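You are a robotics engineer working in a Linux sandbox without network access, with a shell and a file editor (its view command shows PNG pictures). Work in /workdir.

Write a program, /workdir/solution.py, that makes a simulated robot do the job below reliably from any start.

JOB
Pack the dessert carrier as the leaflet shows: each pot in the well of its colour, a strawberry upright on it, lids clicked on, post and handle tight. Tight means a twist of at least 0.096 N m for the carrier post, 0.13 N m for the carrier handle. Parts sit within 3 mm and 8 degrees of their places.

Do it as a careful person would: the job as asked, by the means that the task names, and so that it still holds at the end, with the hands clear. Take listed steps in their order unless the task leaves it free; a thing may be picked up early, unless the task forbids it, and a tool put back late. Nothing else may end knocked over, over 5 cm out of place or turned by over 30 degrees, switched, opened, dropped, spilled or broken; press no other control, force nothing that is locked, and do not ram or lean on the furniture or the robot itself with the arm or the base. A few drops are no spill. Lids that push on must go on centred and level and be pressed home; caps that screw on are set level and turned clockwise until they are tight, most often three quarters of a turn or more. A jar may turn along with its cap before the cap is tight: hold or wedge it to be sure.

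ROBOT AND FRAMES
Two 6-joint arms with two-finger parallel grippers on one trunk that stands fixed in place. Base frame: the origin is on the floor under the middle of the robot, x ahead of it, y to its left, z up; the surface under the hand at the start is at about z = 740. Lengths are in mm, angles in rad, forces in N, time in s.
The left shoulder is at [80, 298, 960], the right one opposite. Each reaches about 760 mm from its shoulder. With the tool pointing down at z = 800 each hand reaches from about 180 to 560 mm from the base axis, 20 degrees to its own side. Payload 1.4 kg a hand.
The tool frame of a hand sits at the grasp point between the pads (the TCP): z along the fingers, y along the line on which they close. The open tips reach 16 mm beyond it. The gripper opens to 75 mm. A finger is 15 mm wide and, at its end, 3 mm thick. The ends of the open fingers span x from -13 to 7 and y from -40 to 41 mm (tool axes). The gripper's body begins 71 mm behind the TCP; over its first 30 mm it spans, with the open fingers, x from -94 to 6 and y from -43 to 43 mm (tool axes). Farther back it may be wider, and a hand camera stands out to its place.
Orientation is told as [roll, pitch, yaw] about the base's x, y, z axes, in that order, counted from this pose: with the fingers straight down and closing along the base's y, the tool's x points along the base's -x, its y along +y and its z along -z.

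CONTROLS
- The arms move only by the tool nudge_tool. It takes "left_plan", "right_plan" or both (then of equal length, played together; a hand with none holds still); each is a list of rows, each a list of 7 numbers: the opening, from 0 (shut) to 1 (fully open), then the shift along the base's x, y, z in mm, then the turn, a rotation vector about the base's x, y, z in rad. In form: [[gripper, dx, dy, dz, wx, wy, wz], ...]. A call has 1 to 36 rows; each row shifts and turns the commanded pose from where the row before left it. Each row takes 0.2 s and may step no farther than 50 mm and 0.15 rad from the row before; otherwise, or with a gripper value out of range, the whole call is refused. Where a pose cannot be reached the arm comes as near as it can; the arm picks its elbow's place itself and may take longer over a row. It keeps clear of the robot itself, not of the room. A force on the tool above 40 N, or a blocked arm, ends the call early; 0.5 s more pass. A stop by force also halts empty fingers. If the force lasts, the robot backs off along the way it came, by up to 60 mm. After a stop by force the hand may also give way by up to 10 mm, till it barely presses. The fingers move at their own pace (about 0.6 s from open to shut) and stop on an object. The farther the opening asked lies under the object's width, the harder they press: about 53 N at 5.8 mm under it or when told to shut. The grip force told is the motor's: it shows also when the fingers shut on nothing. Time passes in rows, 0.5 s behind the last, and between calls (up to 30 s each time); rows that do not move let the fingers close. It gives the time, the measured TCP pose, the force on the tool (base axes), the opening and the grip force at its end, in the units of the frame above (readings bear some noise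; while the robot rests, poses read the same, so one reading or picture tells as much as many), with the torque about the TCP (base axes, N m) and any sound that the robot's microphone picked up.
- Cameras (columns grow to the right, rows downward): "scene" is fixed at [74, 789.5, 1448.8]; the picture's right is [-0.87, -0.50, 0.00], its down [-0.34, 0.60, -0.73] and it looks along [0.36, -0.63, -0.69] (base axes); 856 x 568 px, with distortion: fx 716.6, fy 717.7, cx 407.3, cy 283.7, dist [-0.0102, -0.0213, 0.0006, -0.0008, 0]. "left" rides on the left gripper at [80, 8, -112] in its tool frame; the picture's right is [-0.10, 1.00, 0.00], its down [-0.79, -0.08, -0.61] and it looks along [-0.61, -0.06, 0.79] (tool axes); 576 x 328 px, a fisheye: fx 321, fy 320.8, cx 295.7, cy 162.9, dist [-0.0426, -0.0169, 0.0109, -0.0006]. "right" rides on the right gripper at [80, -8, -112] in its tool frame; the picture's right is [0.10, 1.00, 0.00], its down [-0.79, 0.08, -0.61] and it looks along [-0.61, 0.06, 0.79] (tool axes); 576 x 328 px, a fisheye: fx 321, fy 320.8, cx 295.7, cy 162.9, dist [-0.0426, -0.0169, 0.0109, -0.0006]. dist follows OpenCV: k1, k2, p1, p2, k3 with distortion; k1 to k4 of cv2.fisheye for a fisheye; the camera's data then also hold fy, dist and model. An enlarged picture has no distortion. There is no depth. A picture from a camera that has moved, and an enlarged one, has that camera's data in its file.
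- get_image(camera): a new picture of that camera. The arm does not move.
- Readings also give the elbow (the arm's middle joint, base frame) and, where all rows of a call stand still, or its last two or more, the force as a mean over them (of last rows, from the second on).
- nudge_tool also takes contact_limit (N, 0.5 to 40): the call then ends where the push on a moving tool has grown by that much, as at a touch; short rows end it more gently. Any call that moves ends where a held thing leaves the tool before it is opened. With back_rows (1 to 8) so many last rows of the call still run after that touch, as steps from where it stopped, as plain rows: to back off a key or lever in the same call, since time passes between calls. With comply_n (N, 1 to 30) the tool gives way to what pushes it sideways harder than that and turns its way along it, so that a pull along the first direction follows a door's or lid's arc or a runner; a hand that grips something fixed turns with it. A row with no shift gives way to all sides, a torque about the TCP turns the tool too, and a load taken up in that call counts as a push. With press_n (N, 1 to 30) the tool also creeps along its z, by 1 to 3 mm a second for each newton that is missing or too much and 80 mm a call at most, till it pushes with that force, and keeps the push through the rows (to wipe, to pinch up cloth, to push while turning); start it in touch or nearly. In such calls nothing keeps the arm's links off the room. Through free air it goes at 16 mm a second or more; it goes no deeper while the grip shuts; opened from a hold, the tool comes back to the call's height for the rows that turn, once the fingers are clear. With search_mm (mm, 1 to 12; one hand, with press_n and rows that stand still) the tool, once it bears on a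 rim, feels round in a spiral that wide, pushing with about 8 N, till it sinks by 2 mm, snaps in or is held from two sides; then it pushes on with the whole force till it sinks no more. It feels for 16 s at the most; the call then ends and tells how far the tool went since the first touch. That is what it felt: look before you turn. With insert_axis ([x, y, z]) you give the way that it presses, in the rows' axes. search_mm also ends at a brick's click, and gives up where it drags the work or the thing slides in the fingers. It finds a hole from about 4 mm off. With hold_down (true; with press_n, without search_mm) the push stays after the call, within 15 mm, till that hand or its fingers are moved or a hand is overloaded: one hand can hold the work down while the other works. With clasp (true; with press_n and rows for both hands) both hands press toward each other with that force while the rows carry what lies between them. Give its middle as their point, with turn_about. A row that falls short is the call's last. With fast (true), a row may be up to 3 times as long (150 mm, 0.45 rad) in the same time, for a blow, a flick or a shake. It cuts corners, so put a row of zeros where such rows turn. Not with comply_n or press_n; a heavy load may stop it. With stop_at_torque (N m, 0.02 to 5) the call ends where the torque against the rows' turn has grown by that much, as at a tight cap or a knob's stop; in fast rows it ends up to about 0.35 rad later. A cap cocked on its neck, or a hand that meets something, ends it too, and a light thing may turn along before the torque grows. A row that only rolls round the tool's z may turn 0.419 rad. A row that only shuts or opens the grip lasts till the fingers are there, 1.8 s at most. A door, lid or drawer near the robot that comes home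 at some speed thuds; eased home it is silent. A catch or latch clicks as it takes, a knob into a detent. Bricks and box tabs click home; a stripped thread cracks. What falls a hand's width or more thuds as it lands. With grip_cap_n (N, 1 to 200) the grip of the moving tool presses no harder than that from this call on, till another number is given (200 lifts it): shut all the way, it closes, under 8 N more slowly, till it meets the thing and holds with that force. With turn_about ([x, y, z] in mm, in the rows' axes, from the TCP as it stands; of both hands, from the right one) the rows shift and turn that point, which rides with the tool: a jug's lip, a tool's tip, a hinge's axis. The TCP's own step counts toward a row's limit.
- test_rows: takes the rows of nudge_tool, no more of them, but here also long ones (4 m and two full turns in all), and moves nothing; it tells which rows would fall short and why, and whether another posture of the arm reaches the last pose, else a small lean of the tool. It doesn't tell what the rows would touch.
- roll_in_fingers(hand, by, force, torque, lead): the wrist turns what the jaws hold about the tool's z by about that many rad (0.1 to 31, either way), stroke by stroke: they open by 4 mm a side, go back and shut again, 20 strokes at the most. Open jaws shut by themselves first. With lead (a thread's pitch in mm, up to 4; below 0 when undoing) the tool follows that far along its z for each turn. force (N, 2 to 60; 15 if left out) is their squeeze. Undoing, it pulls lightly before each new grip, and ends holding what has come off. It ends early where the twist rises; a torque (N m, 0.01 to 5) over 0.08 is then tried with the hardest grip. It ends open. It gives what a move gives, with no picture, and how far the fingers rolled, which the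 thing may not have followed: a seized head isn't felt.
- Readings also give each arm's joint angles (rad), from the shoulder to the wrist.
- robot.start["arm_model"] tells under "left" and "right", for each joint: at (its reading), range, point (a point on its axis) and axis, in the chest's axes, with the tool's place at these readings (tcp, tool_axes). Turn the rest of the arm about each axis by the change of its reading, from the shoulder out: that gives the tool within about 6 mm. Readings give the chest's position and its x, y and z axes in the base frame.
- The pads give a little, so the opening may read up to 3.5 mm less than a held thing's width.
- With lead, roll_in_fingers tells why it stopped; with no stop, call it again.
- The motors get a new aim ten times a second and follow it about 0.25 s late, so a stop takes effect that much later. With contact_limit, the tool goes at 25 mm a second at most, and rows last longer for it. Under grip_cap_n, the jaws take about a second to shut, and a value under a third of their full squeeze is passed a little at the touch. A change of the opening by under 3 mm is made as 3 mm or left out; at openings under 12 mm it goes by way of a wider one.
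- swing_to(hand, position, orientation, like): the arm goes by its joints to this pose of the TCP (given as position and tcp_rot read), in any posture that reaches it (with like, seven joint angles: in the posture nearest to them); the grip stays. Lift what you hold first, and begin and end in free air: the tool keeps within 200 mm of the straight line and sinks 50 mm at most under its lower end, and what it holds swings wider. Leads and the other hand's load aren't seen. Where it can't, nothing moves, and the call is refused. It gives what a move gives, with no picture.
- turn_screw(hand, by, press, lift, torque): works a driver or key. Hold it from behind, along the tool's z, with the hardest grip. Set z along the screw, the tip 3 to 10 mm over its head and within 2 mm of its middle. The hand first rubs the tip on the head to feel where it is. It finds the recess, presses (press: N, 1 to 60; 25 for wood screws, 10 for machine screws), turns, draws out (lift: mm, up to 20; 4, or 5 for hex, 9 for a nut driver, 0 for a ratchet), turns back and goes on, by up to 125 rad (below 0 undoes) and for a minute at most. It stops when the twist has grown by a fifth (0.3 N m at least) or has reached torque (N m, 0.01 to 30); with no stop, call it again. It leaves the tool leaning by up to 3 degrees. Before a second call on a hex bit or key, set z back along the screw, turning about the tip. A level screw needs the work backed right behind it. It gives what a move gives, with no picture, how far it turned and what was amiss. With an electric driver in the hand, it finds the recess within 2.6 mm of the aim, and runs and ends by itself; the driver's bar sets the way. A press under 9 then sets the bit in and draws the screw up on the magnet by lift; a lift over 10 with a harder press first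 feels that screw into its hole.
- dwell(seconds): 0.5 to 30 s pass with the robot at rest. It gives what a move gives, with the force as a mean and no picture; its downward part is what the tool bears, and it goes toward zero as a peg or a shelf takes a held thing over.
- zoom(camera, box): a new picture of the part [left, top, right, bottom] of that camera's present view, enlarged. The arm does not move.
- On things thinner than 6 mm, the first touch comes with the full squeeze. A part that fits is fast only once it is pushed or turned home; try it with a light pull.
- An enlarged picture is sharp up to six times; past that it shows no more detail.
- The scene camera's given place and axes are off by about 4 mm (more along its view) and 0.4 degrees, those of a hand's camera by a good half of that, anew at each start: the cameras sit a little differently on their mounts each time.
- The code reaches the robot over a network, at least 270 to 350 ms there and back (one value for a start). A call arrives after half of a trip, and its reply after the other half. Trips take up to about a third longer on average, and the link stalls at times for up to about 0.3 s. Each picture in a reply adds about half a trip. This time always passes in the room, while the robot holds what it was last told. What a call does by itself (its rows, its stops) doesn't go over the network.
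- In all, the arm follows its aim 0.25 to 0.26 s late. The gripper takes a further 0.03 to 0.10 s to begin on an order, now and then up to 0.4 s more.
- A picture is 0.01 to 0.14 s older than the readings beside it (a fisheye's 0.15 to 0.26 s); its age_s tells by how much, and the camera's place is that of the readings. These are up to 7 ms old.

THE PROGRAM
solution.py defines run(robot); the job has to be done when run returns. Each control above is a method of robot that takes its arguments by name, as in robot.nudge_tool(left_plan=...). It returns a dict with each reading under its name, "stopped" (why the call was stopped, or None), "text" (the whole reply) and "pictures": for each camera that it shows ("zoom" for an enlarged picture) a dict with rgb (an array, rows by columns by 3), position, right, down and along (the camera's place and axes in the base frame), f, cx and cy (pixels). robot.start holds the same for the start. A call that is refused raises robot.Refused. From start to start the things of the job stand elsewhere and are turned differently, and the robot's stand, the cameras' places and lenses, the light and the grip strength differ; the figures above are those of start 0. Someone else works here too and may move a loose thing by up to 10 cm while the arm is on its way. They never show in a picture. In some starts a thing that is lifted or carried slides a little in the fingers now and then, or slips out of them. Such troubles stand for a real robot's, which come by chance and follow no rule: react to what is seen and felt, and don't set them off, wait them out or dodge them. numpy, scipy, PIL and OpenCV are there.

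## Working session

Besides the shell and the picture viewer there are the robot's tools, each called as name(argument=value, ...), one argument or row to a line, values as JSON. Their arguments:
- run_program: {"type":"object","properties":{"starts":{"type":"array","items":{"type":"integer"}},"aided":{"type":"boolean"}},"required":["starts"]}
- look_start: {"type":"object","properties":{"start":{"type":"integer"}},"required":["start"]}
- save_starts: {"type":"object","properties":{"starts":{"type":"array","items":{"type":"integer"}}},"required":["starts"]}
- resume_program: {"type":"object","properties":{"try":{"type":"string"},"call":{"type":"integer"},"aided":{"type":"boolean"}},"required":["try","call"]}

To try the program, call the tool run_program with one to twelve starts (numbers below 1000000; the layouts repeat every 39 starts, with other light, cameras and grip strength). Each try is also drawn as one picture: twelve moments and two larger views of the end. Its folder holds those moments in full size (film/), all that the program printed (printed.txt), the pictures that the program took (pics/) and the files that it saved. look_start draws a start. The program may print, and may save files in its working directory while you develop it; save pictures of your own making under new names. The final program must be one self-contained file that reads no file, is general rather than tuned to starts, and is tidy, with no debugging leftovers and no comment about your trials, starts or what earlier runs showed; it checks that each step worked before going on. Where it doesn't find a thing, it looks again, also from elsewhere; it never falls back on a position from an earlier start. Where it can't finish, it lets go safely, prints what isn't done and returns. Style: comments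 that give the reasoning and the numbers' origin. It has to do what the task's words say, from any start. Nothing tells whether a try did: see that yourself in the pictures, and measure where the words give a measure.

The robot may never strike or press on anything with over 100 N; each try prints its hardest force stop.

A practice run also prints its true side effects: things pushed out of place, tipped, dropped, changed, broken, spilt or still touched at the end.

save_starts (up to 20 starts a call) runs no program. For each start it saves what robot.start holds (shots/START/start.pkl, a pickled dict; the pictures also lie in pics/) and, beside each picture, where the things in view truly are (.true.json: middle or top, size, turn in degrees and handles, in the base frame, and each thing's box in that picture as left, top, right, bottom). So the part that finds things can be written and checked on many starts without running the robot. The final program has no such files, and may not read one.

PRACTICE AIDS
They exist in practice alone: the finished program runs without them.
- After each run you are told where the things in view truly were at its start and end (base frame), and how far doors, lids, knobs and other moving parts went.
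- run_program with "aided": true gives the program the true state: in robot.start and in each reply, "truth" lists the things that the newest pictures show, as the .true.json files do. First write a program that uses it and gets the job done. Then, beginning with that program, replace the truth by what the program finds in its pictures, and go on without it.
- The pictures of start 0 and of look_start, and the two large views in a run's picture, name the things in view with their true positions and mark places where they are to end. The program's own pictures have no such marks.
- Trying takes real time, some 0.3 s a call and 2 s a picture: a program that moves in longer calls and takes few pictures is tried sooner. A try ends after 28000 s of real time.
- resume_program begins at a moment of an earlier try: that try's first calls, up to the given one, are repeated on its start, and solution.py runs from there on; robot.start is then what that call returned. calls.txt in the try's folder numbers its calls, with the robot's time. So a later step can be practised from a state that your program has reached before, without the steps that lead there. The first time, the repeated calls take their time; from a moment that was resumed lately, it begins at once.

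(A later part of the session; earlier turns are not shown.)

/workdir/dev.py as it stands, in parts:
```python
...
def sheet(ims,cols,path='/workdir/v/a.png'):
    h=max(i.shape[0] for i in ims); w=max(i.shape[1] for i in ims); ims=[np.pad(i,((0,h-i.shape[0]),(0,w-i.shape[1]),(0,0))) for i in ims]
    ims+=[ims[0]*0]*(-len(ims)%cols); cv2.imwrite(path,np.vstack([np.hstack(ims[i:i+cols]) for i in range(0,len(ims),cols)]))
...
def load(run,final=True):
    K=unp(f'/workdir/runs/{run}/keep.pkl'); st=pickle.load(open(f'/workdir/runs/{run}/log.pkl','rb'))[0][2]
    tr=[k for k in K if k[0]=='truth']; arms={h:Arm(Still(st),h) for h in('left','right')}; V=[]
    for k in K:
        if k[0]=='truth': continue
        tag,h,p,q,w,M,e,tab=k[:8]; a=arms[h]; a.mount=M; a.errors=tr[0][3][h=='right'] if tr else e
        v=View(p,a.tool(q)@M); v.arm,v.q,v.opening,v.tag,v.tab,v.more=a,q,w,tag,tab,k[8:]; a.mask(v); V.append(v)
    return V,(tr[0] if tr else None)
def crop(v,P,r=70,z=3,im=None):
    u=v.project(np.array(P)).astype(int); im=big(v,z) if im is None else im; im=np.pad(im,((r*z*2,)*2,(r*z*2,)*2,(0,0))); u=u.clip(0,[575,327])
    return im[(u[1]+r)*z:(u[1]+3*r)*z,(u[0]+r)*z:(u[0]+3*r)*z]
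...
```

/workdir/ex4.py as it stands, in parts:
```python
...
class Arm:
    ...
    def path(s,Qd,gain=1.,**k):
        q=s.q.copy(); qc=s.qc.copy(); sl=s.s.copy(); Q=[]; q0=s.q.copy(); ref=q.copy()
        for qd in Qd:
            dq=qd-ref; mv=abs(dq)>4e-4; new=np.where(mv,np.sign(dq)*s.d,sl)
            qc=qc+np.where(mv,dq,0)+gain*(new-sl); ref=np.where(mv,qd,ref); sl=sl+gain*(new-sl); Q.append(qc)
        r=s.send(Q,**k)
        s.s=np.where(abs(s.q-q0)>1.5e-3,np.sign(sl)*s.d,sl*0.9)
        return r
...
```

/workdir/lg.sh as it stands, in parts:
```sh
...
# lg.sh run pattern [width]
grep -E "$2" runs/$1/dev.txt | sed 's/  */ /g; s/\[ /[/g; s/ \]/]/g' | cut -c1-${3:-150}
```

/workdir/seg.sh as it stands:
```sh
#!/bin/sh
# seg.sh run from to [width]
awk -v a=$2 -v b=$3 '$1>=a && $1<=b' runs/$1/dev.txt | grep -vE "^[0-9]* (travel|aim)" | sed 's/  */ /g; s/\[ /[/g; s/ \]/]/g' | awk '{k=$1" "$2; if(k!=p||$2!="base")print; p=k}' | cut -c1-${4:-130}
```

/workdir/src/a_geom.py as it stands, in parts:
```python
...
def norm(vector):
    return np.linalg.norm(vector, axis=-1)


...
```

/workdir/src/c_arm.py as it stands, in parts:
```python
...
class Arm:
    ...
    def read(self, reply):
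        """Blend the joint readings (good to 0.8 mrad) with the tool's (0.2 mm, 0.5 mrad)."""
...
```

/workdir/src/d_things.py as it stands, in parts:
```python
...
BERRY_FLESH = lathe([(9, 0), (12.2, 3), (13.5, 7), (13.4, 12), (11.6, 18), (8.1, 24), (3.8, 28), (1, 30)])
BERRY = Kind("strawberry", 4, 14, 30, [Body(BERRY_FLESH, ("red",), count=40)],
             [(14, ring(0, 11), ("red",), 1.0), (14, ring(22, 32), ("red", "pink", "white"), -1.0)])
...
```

```bash
cd /workdir; for s in 1 4 5 7 11 14 16 18 21 34; do echo "== $s"; grep -E "anyway straw|righted|CHECK straw" runs/030_start$s/dev.txt | sed 's/np.float64//g; s/array//g; s/  */ /g; s/strawberry//' | awk '{ if ($2=="anyway") { n=split($0,a,"[(,]"); if (a[3]+0>0.6) print } else print }' | head -14 | cut -c1-120; done
```

```text
== 1
403 anyway  [344. 460. 748.] ((0.92), 110, ([ 0.65, 0.34, -0.68]), ([343. , 460.87, 740. ]), 62, 59)
417 righted 20 [ 1. 0. -0.09]
431 anyway  [372. 468. 757.] ((0.89), 107, ([-0.67, 0.51, 0.54]), ([371.17, 467.55, 740. ]), 59, 46)
442 righted 0.0 [0. 0. 1.]
456 anyway  [404. 460. 748.] ((0.91), 109, ([-0.09, 0.14, 0.99]), ([403.35, 460.72, 740. ]), 60, 52)
486 CHECK  0.9 36 [ 0.57 0.54 -0. -0. 0. 0. ]
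492 anyway  [384. 512. 748.] ((0.78), 93, ([ 0.08, -0.23, 0.97]), ([384.89, 512.65, 740. ]), 52, 51)
516 CHECK  0.82 33 [ 0.26 -1.17 -0.01 0.02 0. -0. ]
522 anyway  [348. 348. 748.] ((0.84), 101, ([0.01, 0.12, 0.99]), ([346.96, 348.3 , 740. ]), 60, 54)
542 CHECK  0.0 0 [-0. -0. 0. 0. -0. 0.]
835 anyway  [520. 120. 748.] ((0.9), 108, ([ 0.91, 0.4 , -0.14]), ([518.34, 121.13, 740. ]), 60, 40)
850 righted 20 [ 1. 0. -0.09]
864 anyway  [404. 252. 757.] ((0.85), 102, ([ 0.63, -0.62, -0.47]), ([403.35, 254.1 , 740. ]), 56, 40)
883 righted 20 [ 1. 0. -0.09]
== 4
347 anyway  [388. 88. 748.] ((0.84), 101, ([-0. , -0.17, 0.99]), ([387.52, 86.75, 740. ]), 56, 54)
373 CHECK  0.92 37 [ 0.15 -0.94 -0. 0. 0. -0. ]
380 anyway  [444. 176. 748.] ((0.86), 103, ([ 0.16, -0.09, 0.98]), ([444.09, 175.16, 740. ]), 59, 44)
386 anyway  [436. 308. 748.] ((0.92), 110, ([0.04, 0.15, 0.99]), ([434.92, 308.4 , 740. ]), 59, 47)
392 anyway  [528. 204. 748.] ((0.92), 110, ([ 0.65, -0.37, -0.67]), ([527.64, 205.23, 740. ]), 62, 59)
404 righted 20 [ 1. 0. -0.09]
418 anyway  [408. 216. 757.] ((0.76), 91, ([-0.74, -0.4 , 0.54]), ([408.8 , 213.86, 740. ]), 49, 42)
429 righted 0.0 [0. 0. 1.]
463 CHECK  0.85 34 [-1.61 0.27 -0. -0.01 -0. -0. ]
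488 CHECK  0.82 33 [-1.17 1.49 -0.02 -0.01 -0.01 0. ]
494 anyway  [408. 140. 748.] ((0.82), 99, ([0.04, 0.14, 0.99]), ([407.02, 139.07, 740. ]), 52, 48)
518 CHECK  0.68 27 [-2.05 -2.22 -0.03 0.02 -0.01 -0. ]
574 CHECK  0.8 32 [-3.06 -1.51 -0.02 0.01 -0.02 -0. ]
627 CHECK  0.62 25 [-1.03 0.75 0. -0.01 -0.01 0. ]
== 5
303 anyway  [480. 384. 748.] ((0.87), 104, ([-0.04, 0.14, 0.99]), ([480.61, 383.16, 740. ]), 59, 53)
309 anyway  [376. 396. 748.] ((0.84), 101, ([0.11, 0.02, 0.99]), ([376.77, 396.49, 740. ]), 58, 48)
328 CHECK  0.85 34 [-0.76 0.14 -0.01 -0.01 -0.01 -0. ]
347 CHECK  0.92 37 [-0.09 1.24 -0.02 -0.01 -0. 0. ]
351 anyway  [296. 312. 748.] ((0.89), 71, ([ 0.75, -0.42, -0.52]), ([295.69, 313.61, 740. ]), 40, 32)
362 righted 20 [ 1. 0. -0.09]
376 anyway  [368. 472. 748.] ((0.9), 108, ([ 0.82, -0.15, -0.55]), ([366.27, 473.24, 740. ]), 64, 51)
387 righted 20 [ 1. 0. -0.09]
401 anyway  [352. 500. 748.] ((0.91), 109, ([ 0.18, 0.89, -0.41]), ([352.33, 499.45, 740. ]), 65, 42)
412 righted 20 [ 1. 0. -0.09]
426 anyway  [352. 480. 757.] ((0.92), 111, ([ 0.98, -0.15, -0.13]), ([354.28, 481.43, 740. ]), 68, 43)
437 righted 20 [ 1. 0. -0.09]
451 anyway  [352. 492. 748.] ((0.91), 109, ([ 0.98, -0.17, -0.14]), ([350.96, 491.01, 740. ]), 67, 42)
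462 righted 20 [ 1. 0. -0.09]
== 7
334 anyway  [332. 536. 748.] ((0.82), 98, ([0.13, 0.06, 0.99]), ([332.57, 536.08, 740. ]), 55, 49)
356 CHECK  0.82 33 [ 0.88 2.1 -0.01 -0.02 0.01 0. ]
416 CHECK  0.92 37 [-1.07 -0.62 -0.01 0.02 -0.01 -0. ]
420 anyway  [288. 172. 748.] ((0.89), 71, ([0.06, 0.14, 0.99]), ([288.68, 171.85, 740. ]), 40, 37)
439 CHECK  0.98 39 [-0.85 0.19 -0.01 0.01 -0. -0. ]
443 anyway  [224. 372. 748.] ((0.75), 60, ([-0.08, -0.06, 1. ]), ([223.82, 372.52, 740. ]), 31, 25)
453 anyway  [232. 464. 748.] ((0.89), 71, ([ 0.51, -0.86, 0. ]), ([232.28, 463.4 , 740. ]), 39, 36)
465 righted 2.0 [0.34 0. 0.94]
479 anyway  [348. 532. 748.] ((0.93), 112, ([ 0.14, -0.99, -0.06]), ([348.22, 529.72, 740. ]), 65, 37)
492 righted 1.0 [0.17 0. 0.98]
506 anyway  [364. 540. 748.] ((0.86), 103, ([0.08, 0.15, 0.99]), ([363.78, 541.03, 740. ]), 58, 48)
526 CHECK  0.9 36 [ 0.2 0.52 0. 0. -0. 0. ]
532 anyway  [580. 156. 748.] ((0.92), 111, ([0.19, 0.1 , 0.98]), ([579.32, 155.5 , 740. ]), 65, 47)
559 CHECK  0.98 39 [ 2.49 -0.21 0.06 0.01 0.02 0. ]
== 11
376 anyway  [308. 244. 748.] ((0.81), 65, ([ 0.19, -0.91, 0.38]), ([307.66, 244.05, 740. ]), 38, 33)
391 righted 1.5 [0.26 0. 0.97]
405 anyway  [388. 568. 748.] ((0.86), 103, ([-0.02, 0.12, 0.99]), ([386.1 , 566.98, 740. ]), 58, 49)
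426 CHECK  0.95 38 [-0.03 0.87 -0.01 -0.01 -0.01 -0. ]
432 anyway  [444. 208. 748.] ((0.87), 104, ([ 0.29, -0.71, 0.64]), ([442.9 , 208.62, 740. ]), 57, 56)
444 righted 2.0 [0.34 0. 0.94]
458 anyway  [440. 216. 748.] ((0.85), 102, ([ 0.06, -0.19, 0.98]), ([441.6 , 215.77, 740. ]), 55, 52)
479 CHECK  0.8 32 [ 0.45 -1.09 -0.01 0.01 0. -0. ]
485 anyway  [548. 272. 748.] ((0.82), 99, ([ 0.02, -0.22, 0.98]), ([546.76, 270.75, 740. ]), 55, 52)
511 CHECK  0.75 30 [ 2.55 -1.04 -0. 0.01 0.01 0. ]
565 CHECK  0.9 36 [-0.85 -0.28 -0.02 -0. -0.02 -0. ]
571 anyway  [628. 344. 748.] ((0.92), 110, ([-0.05, -0.26, 0.96]), ([624.62, 340.96, 740. ]), 60, 56)
599 CHECK  0.75 30 [-2.4 1.87 -0.07 -0.01 -0.04 -0. ]
652 CHECK  0.78 31 [-1.5 0.93 -0.02 -0. -0.02 0. ]
== 14
396 anyway  [416. 368. 748.] ((0.92), 110, ([ 0.5 , -0.53, 0.68]), ([414.33, 367.58, 740. ]), 61, 58)
411 righted 0.0 [0. 0. 1.]
425 anyway  [244. 32. 748.] ((0.79), 95, ([-0.25, -0.74, -0.63]), ([244.1 , 34.15, 740. ]), 53, 36)
441 righted 20 [ 1. 0. -0.09]
455 anyway  [308. -8. 757.] ((0.82), 99, ([0.39, 0.76, 0.52]), ([308.12, -7.11, 740. ]), 57, 45)
471 righted 1.0 [0.17 0. 0.98]
485 anyway  [448. 488. 748.] ((0.92), 110, ([-0.08, 0.11, 0.99]), ([447.4 , 489.57, 740. ]), 60, 52)
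507 CHECK  0.8 32 [-0.55 -0.18 -0.01 -0. -0.01 -0. ]
519 anyway  [476. 380. 748.] ((1.0), 120, ([ 0.95, -0.04, -0.3 ]), ([473.71, 379.11, 740. ]), 66, 46)
568 anyway  [476. 380. 748.] ((0.98), 118, ([ 0.95, -0.12, -0.29]), ([476.5 , 379.97, 740. ]), 70, 47)
582 righted 20 [ 1. 0. -0.09]
596 anyway  [444. 340. 748.] ((0.9), 108, ([ 0.71, 0.46, -0.53]), ([443.64, 339.31, 740. ]), 67, 53)
607 righted 20 [ 1. 0. -0.09]
621 anyway  [444. 340. 757.] ((0.89), 107, ([ 0.48, 0.69, -0.53]), ([445.87, 341.65, 740. ]), 66, 53)
== 16
343 anyway  [464. 244. 748.] ((0.88), 105, ([-0.01, -0.88, 0.47]), ([463.19, 243.1 , 740. ]), 60, 53)
354 righted 1.0 [0.17 0. 0.98]
367 anyway  [548. 356. 748.] ((0.87), 104, ([0.03, 0.12, 0.99]), ([546.43, 358.19, 740. ]), 58, 54)
373 anyway  [340. 188. 757.] ((0.87), 104, ([0.01, 0.11, 0.99]), ([340.4 , 187.62, 740. ]), 61, 56)
379 anyway  [456. 240. 748.] ((0.82), 99, ([ 0.05, -0.17, 0.98]), ([456. , 238.74, 740. ]), 53, 52)
402 CHECK  0.92 37 [ 0.31 -1.36 -0.02 0.02 0. 0. ]
422 CHECK  0.75 30 [ 1.75 -0.75 0.01 -0. 0.01 0. ]
443 CHECK  0.98 39 [-0.11 -0.19 -0.01 0.01 -0.02 -0. ]
449 anyway  [328. 76. 748.] ((0.91), 109, ([-0.81, 0.01, 0.59]), ([326.59, 77.72, 740. ]), 58, 53)
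460 righted 0.0 [0. 0. 1.]
479 anyway  [440. 304. 748.] ((0.88), 106, ([-0. , 0.15, 0.99]), ([440.74, 304.3 , 740. ]), 61, 54)
503 CHECK  0.78 31 [-0.31 2.08 -0.02 -0.01 -0. 0. ]
661 righted 20 [ 0.95 0. -0.33]
690 righted 2.0 [0.34 0. 0.94]
== 18
326 anyway  [356. 232. 748.] ((0.83), 100, ([ 0.06, -0.15, 0.99]), ([355.79, 230.25, 740. ]), 54, 49)
332 anyway  [460. 384. 748.] ((0.88), 105, ([ 0.7 , -0.29, -0.65]), ([461.43, 382.63, 740. ]), 61, 59)
346 righted 20 [ 1. 0. -0.09]
360 anyway  [440. 336. 757.] ((0.88), 105, ([-0.65, 0.47, 0.6 ]), ([438.69, 338.49, 740. ]), 59, 47)
373 righted 0.0 [0. 0. 1.]
403 CHECK  0.75 30 [ 0.86 0.54 -0. -0.01 0.01 0. ]
409 anyway  [436. 344. 748.] ((0.83), 100, ([-0.06, 0.15, 0.99]), ([435.89, 345.45, 740. ]), 54, 50)
430 CHECK  0.85 34 [-0.74 0.54 -0.01 -0. -0. 0. ]
436 anyway  [468. 588. 748.] ((0.87), 104, ([0.16, 0.01, 0.99]), ([468.71, 586. , 740. ]), 54, 54)
461 CHECK  0.7 28 [-0.24 3.14 -0.05 -0.03 -0.01 0. ]
524 CHECK  0.78 31 [-1.43 0.62 -0. -0. -0.02 0. ]
530 anyway  [604. 436. 748.] ((0.98), 117, ([ 0.73, -0.31, -0.6 ]), ([601.36, 433.52, 740. ]), 67, 66)
545 righted 25 [ 0.8 0. -0.6]
559 anyway  [428. 396. 748.] ((0.82), 98, ([-0.15, 0.12, 0.98]), ([425.82, 394.8 , 740. ]), 58, 55)
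== 21
346 anyway  [368. 228. 748.] ((0.78), 93, ([ 0.1 , -0.75, 0.66]), ([369.21, 226.79, 740. ]), 54, 54)
363 righted 0.0 [0. 0. 1.]
377 anyway  [596. 408. 748.] ((0.88), 105, ([-0.17, -0.04, 0.98]), ([594.17, 407.91, 740. ]), 62, 60)
401 CHECK  0.92 37 [ 0.13 -0.86 0.01 -0. 0. -0. ]
407 anyway  [240. 560. 748.] ((0.88), 106, ([-0.09, 0.11, 0.99]), ([239.55, 561.06, 740. ]), 61, 55)
413 anyway  [400. 444. 748.] ((0.84), 101, ([0.06, 0.14, 0.99]), ([398.73, 444.03, 740. ]), 57, 48)
433 CHECK  0.85 34 [-0.46 -0.46 -0.01 0.01 -0. -0. ]
457 CHECK  0.98 39 [ 0.54 -0.57 -0.01 0.02 0.01 0. ]
475 anyway  [464. 236. 757.] ((0.97), 116, ([ 0.67, -0.53, -0.52]), ([466.25, 234.66, 740. ]), 67, 49)
490 righted 20 [ 1. 0. -0.09]
504 anyway  [444. 284. 757.] ((0.9), 108, ([ 0.78, 0.4 , -0.49]), ([445.04, 283.62, 740. ]), 67, 52)
520 righted 20 [ 1. 0. -0.09]
534 anyway  [416. 304. 748.] ((0.88), 105, ([ 0.69, 0.48, -0.54]), ([414.8 , 304.05, 740. ]), 63, 54)
548 righted 20 [ 1. 0. -0.09]
== 34
590 anyway  [236. 312. 757.] ((0.96), 77, ([ 0.71, -0.02, -0.7 ]), ([237.82, 310.55, 740. ]), 44, 39)
605 righted 20 [ 1. 0. -0.09]
619 anyway  [280. 568. 748.] ((0.87), 104, ([-0.83, 0.1 , 0.55]), ([276.77, 567.28, 740. ]), 59, 47)
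632 righted 0.5 [0.09 0. 1. ]
648 anyway  [444. 448. 748.] ((0.83), 100, ([-0.62, -0.5 , 0.6 ]), ([440.47, 445.67, 740. ]), 55, 53)
666 righted 0.0 [0. 0. 1.]
685 anyway  [276. 612. 748.] ((0.89), 107, ([-0.14, 0.05, 0.99]), ([276.69, 613.14, 740. ]), 58, 51)
691 anyway  [416. 448. 748.] ((0.89), 107, ([ 0.55, -0.7 , 0.46]), ([413.87, 447.59, 740. ]), 56, 52)
702 righted 0.0 [0. 0. 1.]
717 anyway  [384. 408. 748.] ((0.86), 103, ([-0.01, 0.15, 0.99]), ([384.35, 407.63, 740. ]), 58, 52)
740 CHECK  0.85 34 [-0.58 1.39 -0.02 -0.01 -0.01 0. ]
746 anyway  [392. 464. 748.] ((0.87), 104, ([-0.85, 0.21, -0.48]), ([391.53, 462.71, 740. ]), 61, 27)
757 righted 20 [ 1. 0. -0.09]
772 anyway  [364. 532. 748.] ((0.88), 105, ([-0.96, -0.27, 0.05]), ([361.04, 531.59, 740. ]), 62, 40)
```

```bash
cd /workdir; cat > tr.py <<'E'
import pickle,numpy as np
def truths(run):
    L=pickle.load(open(f'/workdir/runs/{run}/log.pkl','rb'))
    return [(i,r['truth']) for i,(n,k,r) in enumerate(L) if r.get('truth')],L
if __name__=='__main__':
    import sys
    T,L=truths(sys.argv[1]); a,b=int(sys.argv[3]),int(sys.argv[4]); last={}
    for i,t in T:
        if a<=i<=b:
            for o in t:
                if sys.argv[2] in o['name']:
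                    k=(o['name'],tuple(np.round(o['centre'])),o.get('tilt'))
                    if k not in last: last[k]=1; print(i,o['name'],o['centre'],o.get('yaw'),o.get('tilt'))
E
python3 - <<'E'
import sys; sys.path.insert(0,'/workdir')
from tr import *
T,L=truths('030_start1')
print([o for i,t in T if i==486 for o in t if 'small' in o['name']])
E
python3 tr.py 030_start1 blueb 300 1200; python3 tr.py 030_start1 'small' 515 900; ./seg.sh 030_start1 523 548
```

```text
[{'name': 'small strawberry', 'centre': [389.0, 510.0, 755.0], 'size': [27.0, 28.0, 30.0], 'yaw': -51.0, 'tilt': 0, 'foot_top_z': [740.0, 770.0]}, {'name': 'small strawberry', 'centre': [317.0, 40.0, 822.0], 'size': [27.0, 28.0, 30.0], 'yaw': 68.0, 'tilt': 0, 'foot_top_z': [807.0, 837.0]}, {'name': 'small strawberry', 'centre': [350.0, 345.0, 755.0], 'size': [27.0, 28.0, 30.0], 'yaw': 62.0, 'tilt': 0, 'foot_top_z': [740.0, 770.0]}, {'name': 'small strawberry', 'centre': [210.0, 177.0, 755.0], 'size': [27.0, 28.0, 30.0], 'yaw': 49.0, 'tilt': 0, 'foot_top_z': [740.0, 770.0]}]
300 blueberry fluff pot [529.0, 105.0, 770.0] 41.0 0
348 blueberry fluff pot [526.0, 106.0, 802.0] 41.0 1
349 blueberry fluff pot [421.0, 180.0, 812.0] -47.0 1
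351 blueberry fluff pot [411.0, 141.0, 812.0] -48.0 1
352 blueberry fluff pot [410.0, 142.0, 801.0] -48.0 1
353 blueberry fluff pot [413.0, 141.0, 801.0] -48.0 1
354 blueberry fluff pot [412.0, 141.0, 797.0] -48.0 2
355 blueberry fluff pot [413.0, 140.0, 801.0] -48.0 2
357 blueberry fluff pot [411.0, 140.0, 797.0] -48.0 4
358 blueberry fluff pot [414.0, 139.0, 803.0] -48.0 4
360 blueberry fluff pot [413.0, 141.0, 802.0] -48.0 4
361 blueberry fluff pot [411.0, 141.0, 797.0] -48.0 6
362 blueberry fluff pot [413.0, 141.0, 803.0] -48.0 6
364 blueberry fluff pot [410.0, 141.0, 803.0] -48.0 6
365 blueberry fluff pot [411.0, 140.0, 803.0] -48.0 5
366 blueberry fluff pot [408.0, 140.0, 796.0] -48.0 7
367 blueberry fluff pot [411.0, 139.0, 803.0] -48.0 7
369 blueberry fluff pot [411.0, 137.0, 804.0] -48.0 6
370 blueberry fluff pot [408.0, 136.0, 793.0] -48.0 6
371 blueberry fluff pot [412.0, 135.0, 803.0] -48.0 6
373 blueberry fluff pot [408.0, 135.0, 787.0] -48.0 5
376 blueberry fluff pot [408.0, 136.0, 785.0] -48.0 0
377 blueberry fluff pot [409.0, 137.0, 785.0] -49.0 0
393 blueberry fluff pot [409.0, 136.0, 785.0] -49.0 0
541 blueberry fluff pot [410.0, 136.0, 841.0] -49.0 0
543 blueberry fluff pot [402.0, 155.0, 886.0] -84.0 18
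545 blueberry fluff pot [391.0, 139.0, 886.0] -16.0 18
547 blueberry fluff pot [396.0, 123.0, 885.0] 53.0 18
549 blueberry fluff pot [395.0, 124.0, 916.0] 53.0 18
550 blueberry fluff pot [255.0, 301.0, 979.0] 84.0 2
552 blueberry fluff pot [211.0, 436.0, 977.0] 53.0 2
554 blueberry fluff pot [376.0, 429.0, 977.0] 33.0 13
556 blueberry fluff pot [411.0, 245.0, 978.0] 1.0 14
558 blueberry fluff pot [256.0, 291.0, 978.0] 7.0 2
560 blueberry fluff pot [250.0, 126.0, 976.0] -33.0 2
562 blueberry fluff pot [265.0, 235.0, 977.0] -70.0 2
564 blueberry fluff pot [260.0, 405.0, 976.0] 39.0 2
565 blueberry fluff pot [260.0, 406.0, 976.0] 39.0 2
567 blueberry fluff pot [261.0, 406.0, 976.0] 39.0 3
569 blueberry fluff pot [261.0, 406.0, 977.0] 39.0 3
573 blueberry fluff pot [261.0, 406.0, 977.0] 39.0 2
575 blueberry fluff pot [261.0, 407.0, 977.0] 39.0 2
580 blueberry fluff pot [227.0, 244.0, 886.0] -97.0 16
582 blueberry fluff pot [176.0, 153.0, 889.0] 41.0 22
584 blueberry fluff pot [459.0, 620.0, 934.0] -7.0 38
586 blueberry fluff pot [582.0, 463.0, 907.0] 30.0 27
587 blueberry fluff pot [581.0, 463.0, 907.0] 30.0 27
588 blueberry fluff pot [482.0, 203.0, 953.0] 66.0 43
590 blueberry fluff pot [393.0, 638.0, 936.0] -2.0 37
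592 blueberry fluff pot [525.0, 499.0, 904.0] 36.0 24
594 blueberry fluff pot [542.0, 314.0, 934.0] 77.0 36
596 blueberry fluff pot [252.0, 299.0, 976.0] 85.0 3
598 blueberry fluff pot [213.0, 437.0, 976.0] 54.0 3
600 blueberry fluff pot [375.0, 429.0, 975.0] 33.0 9
602 blueberry fluff pot [406.0, 246.0, 974.0] 2.0 8
604 blueberry fluff pot [456.0, 617.0, 934.0] -8.0 35
606 blueberry fluff pot [579.0, 461.0, 905.0] 30.0 23
608 blueberry fluff pot [483.0, 203.0, 952.0] 66.0 41
609 blueberry fluff pot [482.0, 203.0, 951.0] 66.0 41
610 blueberry fluff pot [392.0, 636.0, 933.0] -2.0 35
612 blueberry fluff pot [525.0, 501.0, 903.0] 36.0 23
614 blueberry fluff pot [542.0, 320.0, 935.0] 77.0 35
616 blueberry fluff pot [255.0, 298.0, 976.0] 85.0 4
618 blueberry fluff pot [211.0, 434.0, 975.0] 53.0 4
620 blueberry fluff pot [376.0, 429.0, 975.0] 33.0 8
621 blueberry fluff pot [377.0, 429.0, 975.0] 33.0 8
622 blueberry fluff pot [406.0, 244.0, 975.0] 2.0 7
626 blueberry fluff pot [576.0, 461.0, 903.0] 29.0 22
627 blueberry fluff pot [575.0, 461.0, 903.0] 29.0 22
628 blueberry fluff pot [484.0, 204.0, 953.0] 66.0 40
630 blueberry fluff pot [254.0, 299.0, 976.0] 85.0 4
632 blueberry fluff pot [212.0, 435.0, 974.0] 54.0 4
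634 blueberry fluff pot [377.0, 430.0, 974.0] 34.0 8
636 blueberry fluff pot [406.0, 244.0, 975.0] 2.0 8
638 blueberry fluff pot [458.0, 616.0, 934.0] -9.0 35
640 blueberry fluff pot [578.0, 461.0, 905.0] 30.0 22
642 blueberry fluff pot [484.0, 203.0, 952.0] 66.0 41
644 blueberry fluff pot [395.0, 636.0, 934.0] -3.0 35
646 blueberry fluff pot [528.0, 501.0, 904.0] 35.0 23
648 blueberry fluff pot [546.0, 318.0, 934.0] 78.0 35
649 blueberry fluff pot [547.0, 318.0, 935.0] 78.0 35
650 blueberry fluff pot [254.0, 298.0, 975.0] 85.0 4
652 blueberry fluff pot [212.0, 433.0, 976.0] 53.0 4
654 blueberry fluff pot [375.0, 429.0, 973.0] 33.0 8
655 blueberry fluff pot [376.0, 429.0, 973.0] 33.0 8
656 blueberry fluff pot [406.0, 243.0, 974.0] 2.0 8
658 blueberry fluff pot [457.0, 613.0, 933.0] -9.0 35
659 blueberry fluff pot [457.0, 614.0, 933.0] -9.0 35
660 blueberry fluff pot [574.0, 460.0, 903.0] 29.0 22
662 blueberry fluff pot [481.0, 204.0, 954.0] 66.0 41
664 blueberry fluff pot [394.0, 636.0, 936.0] -3.0 35
666 blueberry fluff pot [524.0, 499.0, 905.0] 35.0 22
668 blueberry fluff pot [543.0, 319.0, 935.0] 77.0 35
670 blueberry fluff pot [254.0, 297.0, 977.0] 85.0 4
672 blueberry fluff pot [212.0, 435.0, 976.0] 53.0 4
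674 blueberry fluff pot [376.0, 430.0, 974.0] 34.0 8
676 blueberry fluff pot [406.0, 245.0, 974.0] 2.0 8
678 blueberry fluff pot [455.0, 616.0, 933.0] -9.0 35
680 blueberry fluff pot [573.0, 461.0, 903.0] 29.0 22
682 blueberry fluff pot [482.0, 204.0, 953.0] 66.0 41
684 blueberry fluff pot [395.0, 635.0, 937.0] -3.0 35
686 blueberry fluff pot [526.0, 501.0, 903.0] 36.0 23
687 blueberry fluff pot [525.0, 501.0, 903.0] 36.0 22
688 blueberry fluff pot [543.0, 319.0, 936.0] 78.0 35
690 blueberry fluff pot [257.0, 295.0, 976.0] 85.0 4
694 blueberry fluff pot [377.0, 428.0, 974.0] 34.0 8
696 blueberry fluff pot [406.0, 243.0, 975.0] 2.0 8
698 blueberry fluff pot [459.0, 617.0, 935.0] -9.0 35
700 blueberry fluff pot [578.0, 463.0, 904.0] 30.0 22
702 blueberry fluff pot [486.0, 203.0, 954.0] 66.0 41
704 blueberry fluff pot [394.0, 635.0, 936.0] -3.0 35
706 blueberry fluff pot [526.0, 500.0, 904.0] 36.0 23
708 blueberry fluff pot [545.0, 315.0, 936.0] 78.0 35
710 blueberry fluff pot [253.0, 296.0, 976.0] 85.0 4
712 blueberry fluff pot [467.0, 614.0, 934.0] -9.0 35
714 blueberry fluff pot [581.0, 461.0, 908.0] 30.0 23
716 blueberry fluff pot [488.0, 205.0, 952.0] 66.0 40
718 blueberry fluff pot [399.0, 635.0, 936.0] -4.0 35
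720 blueberry fluff pot [527.0, 498.0, 904.0] 35.0 22
722 blueberry fluff pot [545.0, 316.0, 936.0] 78.0 35
724 blueberry fluff pot [253.0, 297.0, 973.0] 85.0 4
726 blueberry fluff pot [465.0, 614.0, 935.0] -9.0 35
728 blueberry fluff pot [583.0, 464.0, 909.0] 30.0 23
730 blueberry fluff pot [488.0, 204.0, 955.0] 67.0 41
732 blueberry fluff pot [400.0, 632.0, 936.0] -3.0 35
734 blueberry fluff pot [528.0, 499.0, 905.0] 35.0 23
736 blueberry fluff pot [547.0, 315.0, 936.0] 78.0 35
738 blueberry fluff pot [254.0, 295.0, 975.0] 85.0 4
740 blueberry fluff pot [213.0, 434.0, 975.0] 54.0 4
742 blueberry fluff pot [378.0, 429.0, 974.0] 34.0 8
744 blueberry fluff pot [406.0, 245.0, 975.0] 2.0 8
748 blueberry fluff pot [573.0, 461.0, 901.0] 30.0 22
750 blueberry fluff pot [484.0, 204.0, 952.0] 67.0 41
752 blueberry fluff pot [395.0, 632.0, 936.0] -3.0 35
754 blueberry fluff pot [523.0, 498.0, 907.0] 36.0 23
756 blueberry fluff pot [544.0, 318.0, 935.0] 78.0 35
757 blueberry fluff pot [544.0, 318.0, 936.0] 78.0 35
758 blueberry fluff pot [252.0, 295.0, 975.0] 85.0 4
760 blueberry fluff pot [467.0, 614.0, 935.0] -9.0 36
762 blueberry fluff pot [582.0, 462.0, 904.0] 30.0 23
764 blueberry fluff pot [488.0, 205.0, 952.0] 67.0 41
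766 blueberry fluff pot [398.0, 633.0, 935.0] -3.0 35
768 blueberry fluff pot [526.0, 497.0, 904.0] 36.0 23
770 blueberry fluff pot [546.0, 314.0, 936.0] 78.0 35
774 blueberry fluff pot [214.0, 436.0, 975.0] 54.0 3
776 blueberry fluff pot [379.0, 428.0, 976.0] 34.0 9
778 blueberry fluff pot [404.0, 245.0, 973.0] 2.0 8
779 blueberry fluff pot [405.0, 245.0, 973.0] 2.0 8
780 blueberry fluff pot [253.0, 290.0, 974.0] 8.0 4
782 blueberry fluff pot [250.0, 126.0, 975.0] -32.0 3
784 blueberry fluff pot [265.0, 239.0, 973.0] -70.0 4
786 blueberry fluff pot [262.0, 407.0, 975.0] 40.0 3
787 blueberry fluff pot [262.0, 407.0, 976.0] 40.0 3
788 blueberry fluff pot [263.0, 407.0, 976.0] 40.0 3
793 blueberry fluff pot [263.0, 408.0, 976.0] 40.0 3
799 blueberry fluff pot [263.0, 408.0, 976.0] 40.0 2
801 blueberry fluff pot [264.0, 409.0, 976.0] 40.0 2
816 blueberry fluff pot [253.0, 297.0, 973.0] 85.0 3
818 blueberry fluff pot [226.0, 242.0, 882.0] -97.0 14
820 blueberry fluff pot [174.0, 151.0, 889.0] 41.0 27
822 blueberry fluff pot [468.0, 613.0, 938.0] -3.0 49
824 blueberry fluff pot [588.0, 463.0, 908.0] 33.0 37
826 blueberry fluff pot [491.0, 210.0, 957.0] 72.0 55
828 blueberry fluff pot [586.0, 275.0, 770.0] 60.0 0
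515 small strawberry [314.0, 132.0, 822.0] -51.0 0
515 small strawberry [317.0, 40.0, 822.0] 68.0 0
515 small strawberry [350.0, 345.0, 755.0] 62.0 0
515 small strawberry [210.0, 177.0, 755.0] 49.0 0
532 small strawberry [351.0, 345.0, 790.0] 62.0 0
533 small strawberry [407.0, 133.0, 847.0] -2.0 1
535 small strawberry [404.0, 138.0, 844.0] -2.0 1
536 small strawberry [408.0, 137.0, 830.0] -2.0 0
537 small strawberry [409.0, 137.0, 829.0] -2.0 1
538 small strawberry [407.0, 138.0, 822.0] -2.0 0
541 small strawberry [408.0, 137.0, 878.0] -2.0 0
543 small strawberry [402.0, 169.0, 920.0] -37.0 18
545 small strawberry [378.0, 144.0, 921.0] 32.0 18
547 small strawberry [388.0, 112.0, 920.0] 101.0 18
549 small strawberry [387.0, 113.0, 950.0] 101.0 18
550 small strawberry [256.0, 294.0, 1016.0] 131.0 2
552 small strawberry [208.0, 430.0, 1014.0] 100.0 2
554 small strawberry [364.0, 422.0, 1012.0] 81.0 13
556 small strawberry [397.0, 245.0, 1013.0] 49.0 14
558 small strawberry [249.0, 288.0, 1015.0] 54.0 2
560 small strawberry [243.0, 129.0, 1013.0] 14.0 2
562 small strawberry [261.0, 241.0, 1014.0] -23.0 2
564 small strawberry [256.0, 400.0, 1013.0] 86.0 2
567 small strawberry [256.0, 400.0, 1013.0] 86.0 3
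569 small strawberry [256.0, 401.0, 1013.0] 86.0 3
571 small strawberry [257.0, 401.0, 1013.0] 86.0 3
573 small strawberry [257.0, 401.0, 1013.0] 86.0 2
575 small strawberry [257.0, 401.0, 1014.0] 86.0 2
579 small strawberry [258.0, 402.0, 1014.0] 86.0 2
580 small strawberry [230.0, 259.0, 920.0] -49.0 16
582 small strawberry [157.0, 139.0, 919.0] 90.0 22
584 small strawberry [429.0, 630.0, 956.0] 48.0 38
586 small strawberry [557.0, 453.0, 935.0] 85.0 27
588 small strawberry [463.0, 175.0, 972.0] 123.0 43
590 small strawberry [362.0, 645.0, 959.0] 53.0 37
592 small strawberry [503.0, 487.0, 933.0] 90.0 24
594 small strawberry [531.0, 286.0, 957.0] 133.0 36
596 small strawberry [252.0, 290.0, 1013.0] 138.0 3
598 small strawberry [207.0, 429.0, 1013.0] 107.0 3
600 small strawberry [360.0, 421.0, 1010.0] 87.0 9
602 small strawberry [390.0, 247.0, 1009.0] 55.0 8
604 small strawberry [427.0, 628.0, 958.0] 47.0 35
606 small strawberry [555.0, 451.0, 935.0] 84.0 23
608 small strawberry [464.0, 176.0, 973.0] 123.0 41
609 small strawberry [464.0, 176.0, 971.0] 122.0 41
610 small strawberry [363.0, 644.0, 957.0] 52.0 35
612 small strawberry [503.0, 489.0, 933.0] 90.0 23
614 small strawberry [531.0, 291.0, 959.0] 133.0 35
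616 small strawberry [254.0, 289.0, 1013.0] 138.0 4
618 small strawberry [205.0, 427.0, 1013.0] 107.0 4
620 small strawberry [362.0, 421.0, 1011.0] 87.0 8
622 small strawberry [390.0, 245.0, 1010.0] 55.0 7
624 small strawberry [428.0, 628.0, 958.0] 46.0 35
626 small strawberry [553.0, 453.0, 933.0] 84.0 22
627 small strawberry [553.0, 452.0, 933.0] 84.0 22
628 small strawberry [465.0, 177.0, 974.0] 122.0 40
629 small strawberry [466.0, 177.0, 974.0] 122.0 40
630 small strawberry [253.0, 290.0, 1013.0] 138.0 4
632 small strawberry [207.0, 428.0, 1012.0] 107.0 4
634 small strawberry [362.0, 422.0, 1009.0] 87.0 8
636 small strawberry [390.0, 245.0, 1010.0] 55.0 8
638 small strawberry [430.0, 627.0, 958.0] 46.0 35
640 small strawberry [555.0, 452.0, 935.0] 84.0 22
642 small strawberry [465.0, 176.0, 973.0] 122.0 41
644 small strawberry [365.0, 644.0, 958.0] 52.0 35
646 small strawberry [506.0, 489.0, 933.0] 90.0 23
648 small strawberry [535.0, 290.0, 958.0] 133.0 35
650 small strawberry [253.0, 289.0, 1012.0] 138.0 4
652 small strawberry [206.0, 427.0, 1013.0] 106.0 4
654 small strawberry [361.0, 422.0, 1009.0] 87.0 8
656 small strawberry [390.0, 245.0, 1009.0] 55.0 8
658 small strawberry [429.0, 625.0, 957.0] 45.0 35
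660 small strawberry [551.0, 451.0, 933.0] 84.0 22
662 small strawberry [462.0, 177.0, 975.0] 122.0 41
664 small strawberry [364.0, 644.0, 960.0] 52.0 35
666 small strawberry [502.0, 488.0, 935.0] 90.0 22
668 small strawberry [532.0, 291.0, 959.0] 133.0 35
670 small strawberry [252.0, 289.0, 1014.0] 138.0 4
672 small strawberry [207.0, 428.0, 1014.0] 107.0 4
674 small strawberry [362.0, 423.0, 1010.0] 87.0 8
676 small strawberry [389.0, 247.0, 1009.0] 55.0 8
678 small strawberry [427.0, 627.0, 957.0] 46.0 35
680 small strawberry [550.0, 453.0, 933.0] 84.0 22
682 small strawberry [464.0, 177.0, 974.0] 123.0 41
684 small strawberry [365.0, 643.0, 960.0] 52.0 35
686 small strawberry [504.0, 489.0, 933.0] 90.0 23
687 small strawberry [503.0, 489.0, 933.0] 90.0 22
688 small strawberry [532.0, 291.0, 960.0] 133.0 35
690 small strawberry [255.0, 287.0, 1014.0] 138.0 4
694 small strawberry [363.0, 421.0, 1009.0] 87.0 8
698 small strawberry [430.0, 628.0, 959.0] 46.0 35
700 small strawberry [555.0, 454.0, 934.0] 84.0 22
702 small strawberry [467.0, 176.0, 975.0] 122.0 41
704 small strawberry [364.0, 643.0, 959.0] 52.0 35
706 small strawberry [504.0, 489.0, 934.0] 90.0 23
708 small strawberry [534.0, 287.0, 960.0] 134.0 35
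710 small strawberry [251.0, 288.0, 1014.0] 138.0 4
712 small strawberry [438.0, 625.0, 958.0] 46.0 35
714 small strawberry [558.0, 453.0, 937.0] 84.0 23
716 small strawberry [469.0, 178.0, 973.0] 122.0 40
718 small strawberry [370.0, 643.0, 959.0] 51.0 35
720 small strawberry [505.0, 487.0, 934.0] 90.0 22
722 small strawberry [533.0, 288.0, 960.0] 133.0 35
724 small strawberry [252.0, 288.0, 1011.0] 139.0 4
726 small strawberry [437.0, 625.0, 959.0] 46.0 35
728 small strawberry [560.0, 456.0, 939.0] 84.0 23
730 small strawberry [469.0, 177.0, 975.0] 123.0 41
732 small strawberry [371.0, 640.0, 960.0] 52.0 35
734 small strawberry [506.0, 487.0, 935.0] 90.0 23
736 small strawberry [535.0, 287.0, 959.0] 133.0 35
738 small strawberry [253.0, 287.0, 1013.0] 139.0 4
740 small strawberry [207.0, 427.0, 1013.0] 107.0 4
742 small strawberry [363.0, 422.0, 1009.0] 88.0 8
744 small strawberry [390.0, 247.0, 1010.0] 56.0 8
748 small strawberry [551.0, 452.0, 931.0] 84.0 22
750 small strawberry [465.0, 177.0, 973.0] 123.0 41
752 small strawberry [365.0, 640.0, 960.0] 52.0 35
754 small strawberry [501.0, 487.0, 937.0] 90.0 23
755 small strawberry [500.0, 487.0, 937.0] 90.0 23
756 small strawberry [532.0, 290.0, 959.0] 134.0 35
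758 small strawberry [251.0, 286.0, 1013.0] 139.0 4
760 small strawberry [438.0, 625.0, 959.0] 46.0 36
762 small strawberry [559.0, 453.0, 934.0] 85.0 23
764 small strawberry [469.0, 178.0, 972.0] 123.0 41
766 small strawberry [368.0, 641.0, 959.0] 52.0 35
768 small strawberry [504.0, 485.0, 934.0] 90.0 23
770 small strawberry [534.0, 286.0, 959.0] 134.0 35
772 small strawberry [251.0, 286.0, 1012.0] 139.0 4
774 small strawberry [208.0, 429.0, 1013.0] 108.0 3
776 small strawberry [364.0, 421.0, 1011.0] 88.0 9
778 small strawberry [388.0, 246.0, 1008.0] 56.0 8
780 small strawberry [244.0, 289.0, 1011.0] 62.0 4
782 small strawberry [243.0, 131.0, 1012.0] 22.0 3
784 small strawberry [262.0, 248.0, 1011.0] -16.0 4
786 small strawberry [255.0, 401.0, 1013.0] 93.0 3
793 small strawberry [255.0, 402.0, 1013.0] 93.0 3
795 small strawberry [255.0, 402.0, 1014.0] 93.0 3
797 small strawberry [256.0, 402.0, 1014.0] 94.0 3
799 small strawberry [256.0, 402.0, 1014.0] 94.0 2
801 small strawberry [256.0, 403.0, 1014.0] 94.0 2
813 small strawberry [257.0, 403.0, 1014.0] 94.0 2
816 small strawberry [252.0, 288.0, 1010.0] 139.0 3
818 small strawberry [231.0, 262.0, 915.0] -43.0 14
820 small strawberry [151.0, 137.0, 917.0] 96.0 27
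821 small strawberry [151.0, 137.0, 916.0] 96.0 27
822 small strawberry [435.0, 625.0, 954.0] 55.0 49
824 small strawberry [559.0, 451.0, 931.0] 93.0 37
826 small strawberry [470.0, 179.0, 969.0] 131.0 55
827 small strawberry [470.0, 179.0, 969.0] 131.0 54
828 small strawberry [524.0, 119.0, 752.0] 81.0 119
847 small strawberry [524.0, 118.0, 752.0] 82.0 120
848 small strawberry [524.0, 118.0, 752.0] 82.0 119
849 small strawberry [523.0, 118.0, 802.0] 82.0 120
851 small strawberry [407.0, 250.0, 775.0] 18.0 116
853 small strawberry [405.0, 251.0, 757.0] 18.0 117
854 small strawberry [410.0, 250.0, 758.0] 18.0 116
855 small strawberry [406.0, 251.0, 752.0] 18.0 117
856 small strawberry [406.0, 251.0, 752.0] 18.0 118
857 small strawberry [407.0, 250.0, 752.0] 18.0 119
877 small strawberry [407.0, 250.0, 752.0] 18.0 120
879 small strawberry [407.0, 251.0, 752.0] 18.0 119
882 small strawberry [410.0, 250.0, 804.0] 19.0 120
883 small strawberry [410.0, 250.0, 805.0] 19.0 120
884 small strawberry [406.0, 261.0, 773.0] 28.0 98
886 small strawberry [405.0, 262.0, 756.0] 28.0 99
887 small strawberry [410.0, 262.0, 758.0] 28.0 98
888 small strawberry [407.0, 262.0, 753.0] 28.0 99
889 small strawberry [408.0, 262.0, 753.0] 28.0 99
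890 small strawberry [409.0, 263.0, 752.0] 27.0 101
524 hover strawberry [-0.52 -0.41 0.09 0. 0. -0.]
526 near 0.9 36 [0.38 0.06 0.48 0. 0. -0.]
531 pinch 27.5 4.2
531 grip strawberry 27.5 4.2 -0.5 [0.24 -0.49 0.65 -0.21 0.03 0.01]
532 put -0.1 2
534 held strawberry 0.84 21 [-0.36 -0.06 -0.17 -0. -0.04 -0.] 0
534 base 0.59 192 [-0.19 1.99 1.52 0.06 -0.03 0.05] [0.23 0.31 0.44 0.29 0.16 0.16]
538 dip [0. 0.] [0.06 0.03 -1.74 0.2 0.49 0.07] [-0.26 0.45 3.53]
542 base 0.55 207 [-1.03 -0.25 1.45 0.01 -0.05 -0.16] [0.25 0.32 0.5 0.26 0.18 0.17]
542 CHECK strawberry 0.0 0 [-0. -0. 0. 0. -0. 0.]
548 stray strawberry 0.32 [376. 52. 838.]
548 stray strawberry 0.29 [360. -60. 766.]
548 stray strawberry 0.25 [572. 264. 757.]
548 stray strawberry 0.25 [512. 208. 757.]
548 anyway strawberry [376. 52. 838.] (np.float64(0.2), 14, array([0.41, -0.76, 0.5]), array([376.6 , 52.56, 821.48]), -8, -99)
548 TROUBLE the strawberry has not stayed in its place
```

```bash
cd /workdir; cat > t_b1.py <<'E'
exec(open('dev.py').read())
from tr import truths
import collections
C=collections.Counter(); ims=[]
for s in (1,5,14,21):
    run=f'030_start{s}'; T,L=truths(run); T=dict(T); V,_=load(run); n=0
    for i,t in T.items():
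        for o in t:
            if 'small' in o['name'] and o['tilt']==0: C[tuple(o['size'])]+=1
    seen=set()
    for v in V:
        i=int(v.tag.split()[0])
        if 'inspect straw' in v.tag and i in T:
            B=[o for o in T[i] if 'small' in o['name'] and norm(np.array(o['centre'][:2])-v.more[0][:2])<25]
            if B and len(ims)<9*(1+(1,5,14,21).index(s)) and (B[0]['tilt']>5 or s==1):
                c=crop(v,B[0]['centre'],26,4).copy(); cv2.putText(c,f"{s}:{i} t{B[0]['tilt']} y{B[0]['yaw']:.0f}",(3,14),0,.5,(0,0,0),1); ims.append(c)
print(C); sheet(ims,9)
E
python3 t_b1.py; sed -n 1,200p src/b_vision.py | grep -n "def \|^class " 
```

```text
Counter({(27.0, 28.0, 30.0): 18682})
24:def log_colour(rgb, table):
29:class View:
32:    def __init__(self, picture, frame):
39:    def pixels(self, points):
57:    def project(self, points):
60:    def visible(self, uv):
65:    def colours(self, uv):
69:    def classify(self, table=None):
102:    def share(self, names, uv):
113:def lathe(profile, at=(0, 0, 0)):
118:def rounded_box(half, radius, at):
125:def seen_from(eye, points, target):
135:def within(polygon, points, margin=0.0):
143:class Body:
150:    def __init__(self, points, inside=None, outside=None, count=60, faint=False):
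153:    def outline(self, eye):
165:    def covers(self, eye, points, margin=8.0):
170:class Hole(Body):
173:    def outline(self, eye):
187:def find_edges(view, uv, normal, body, reach):
```

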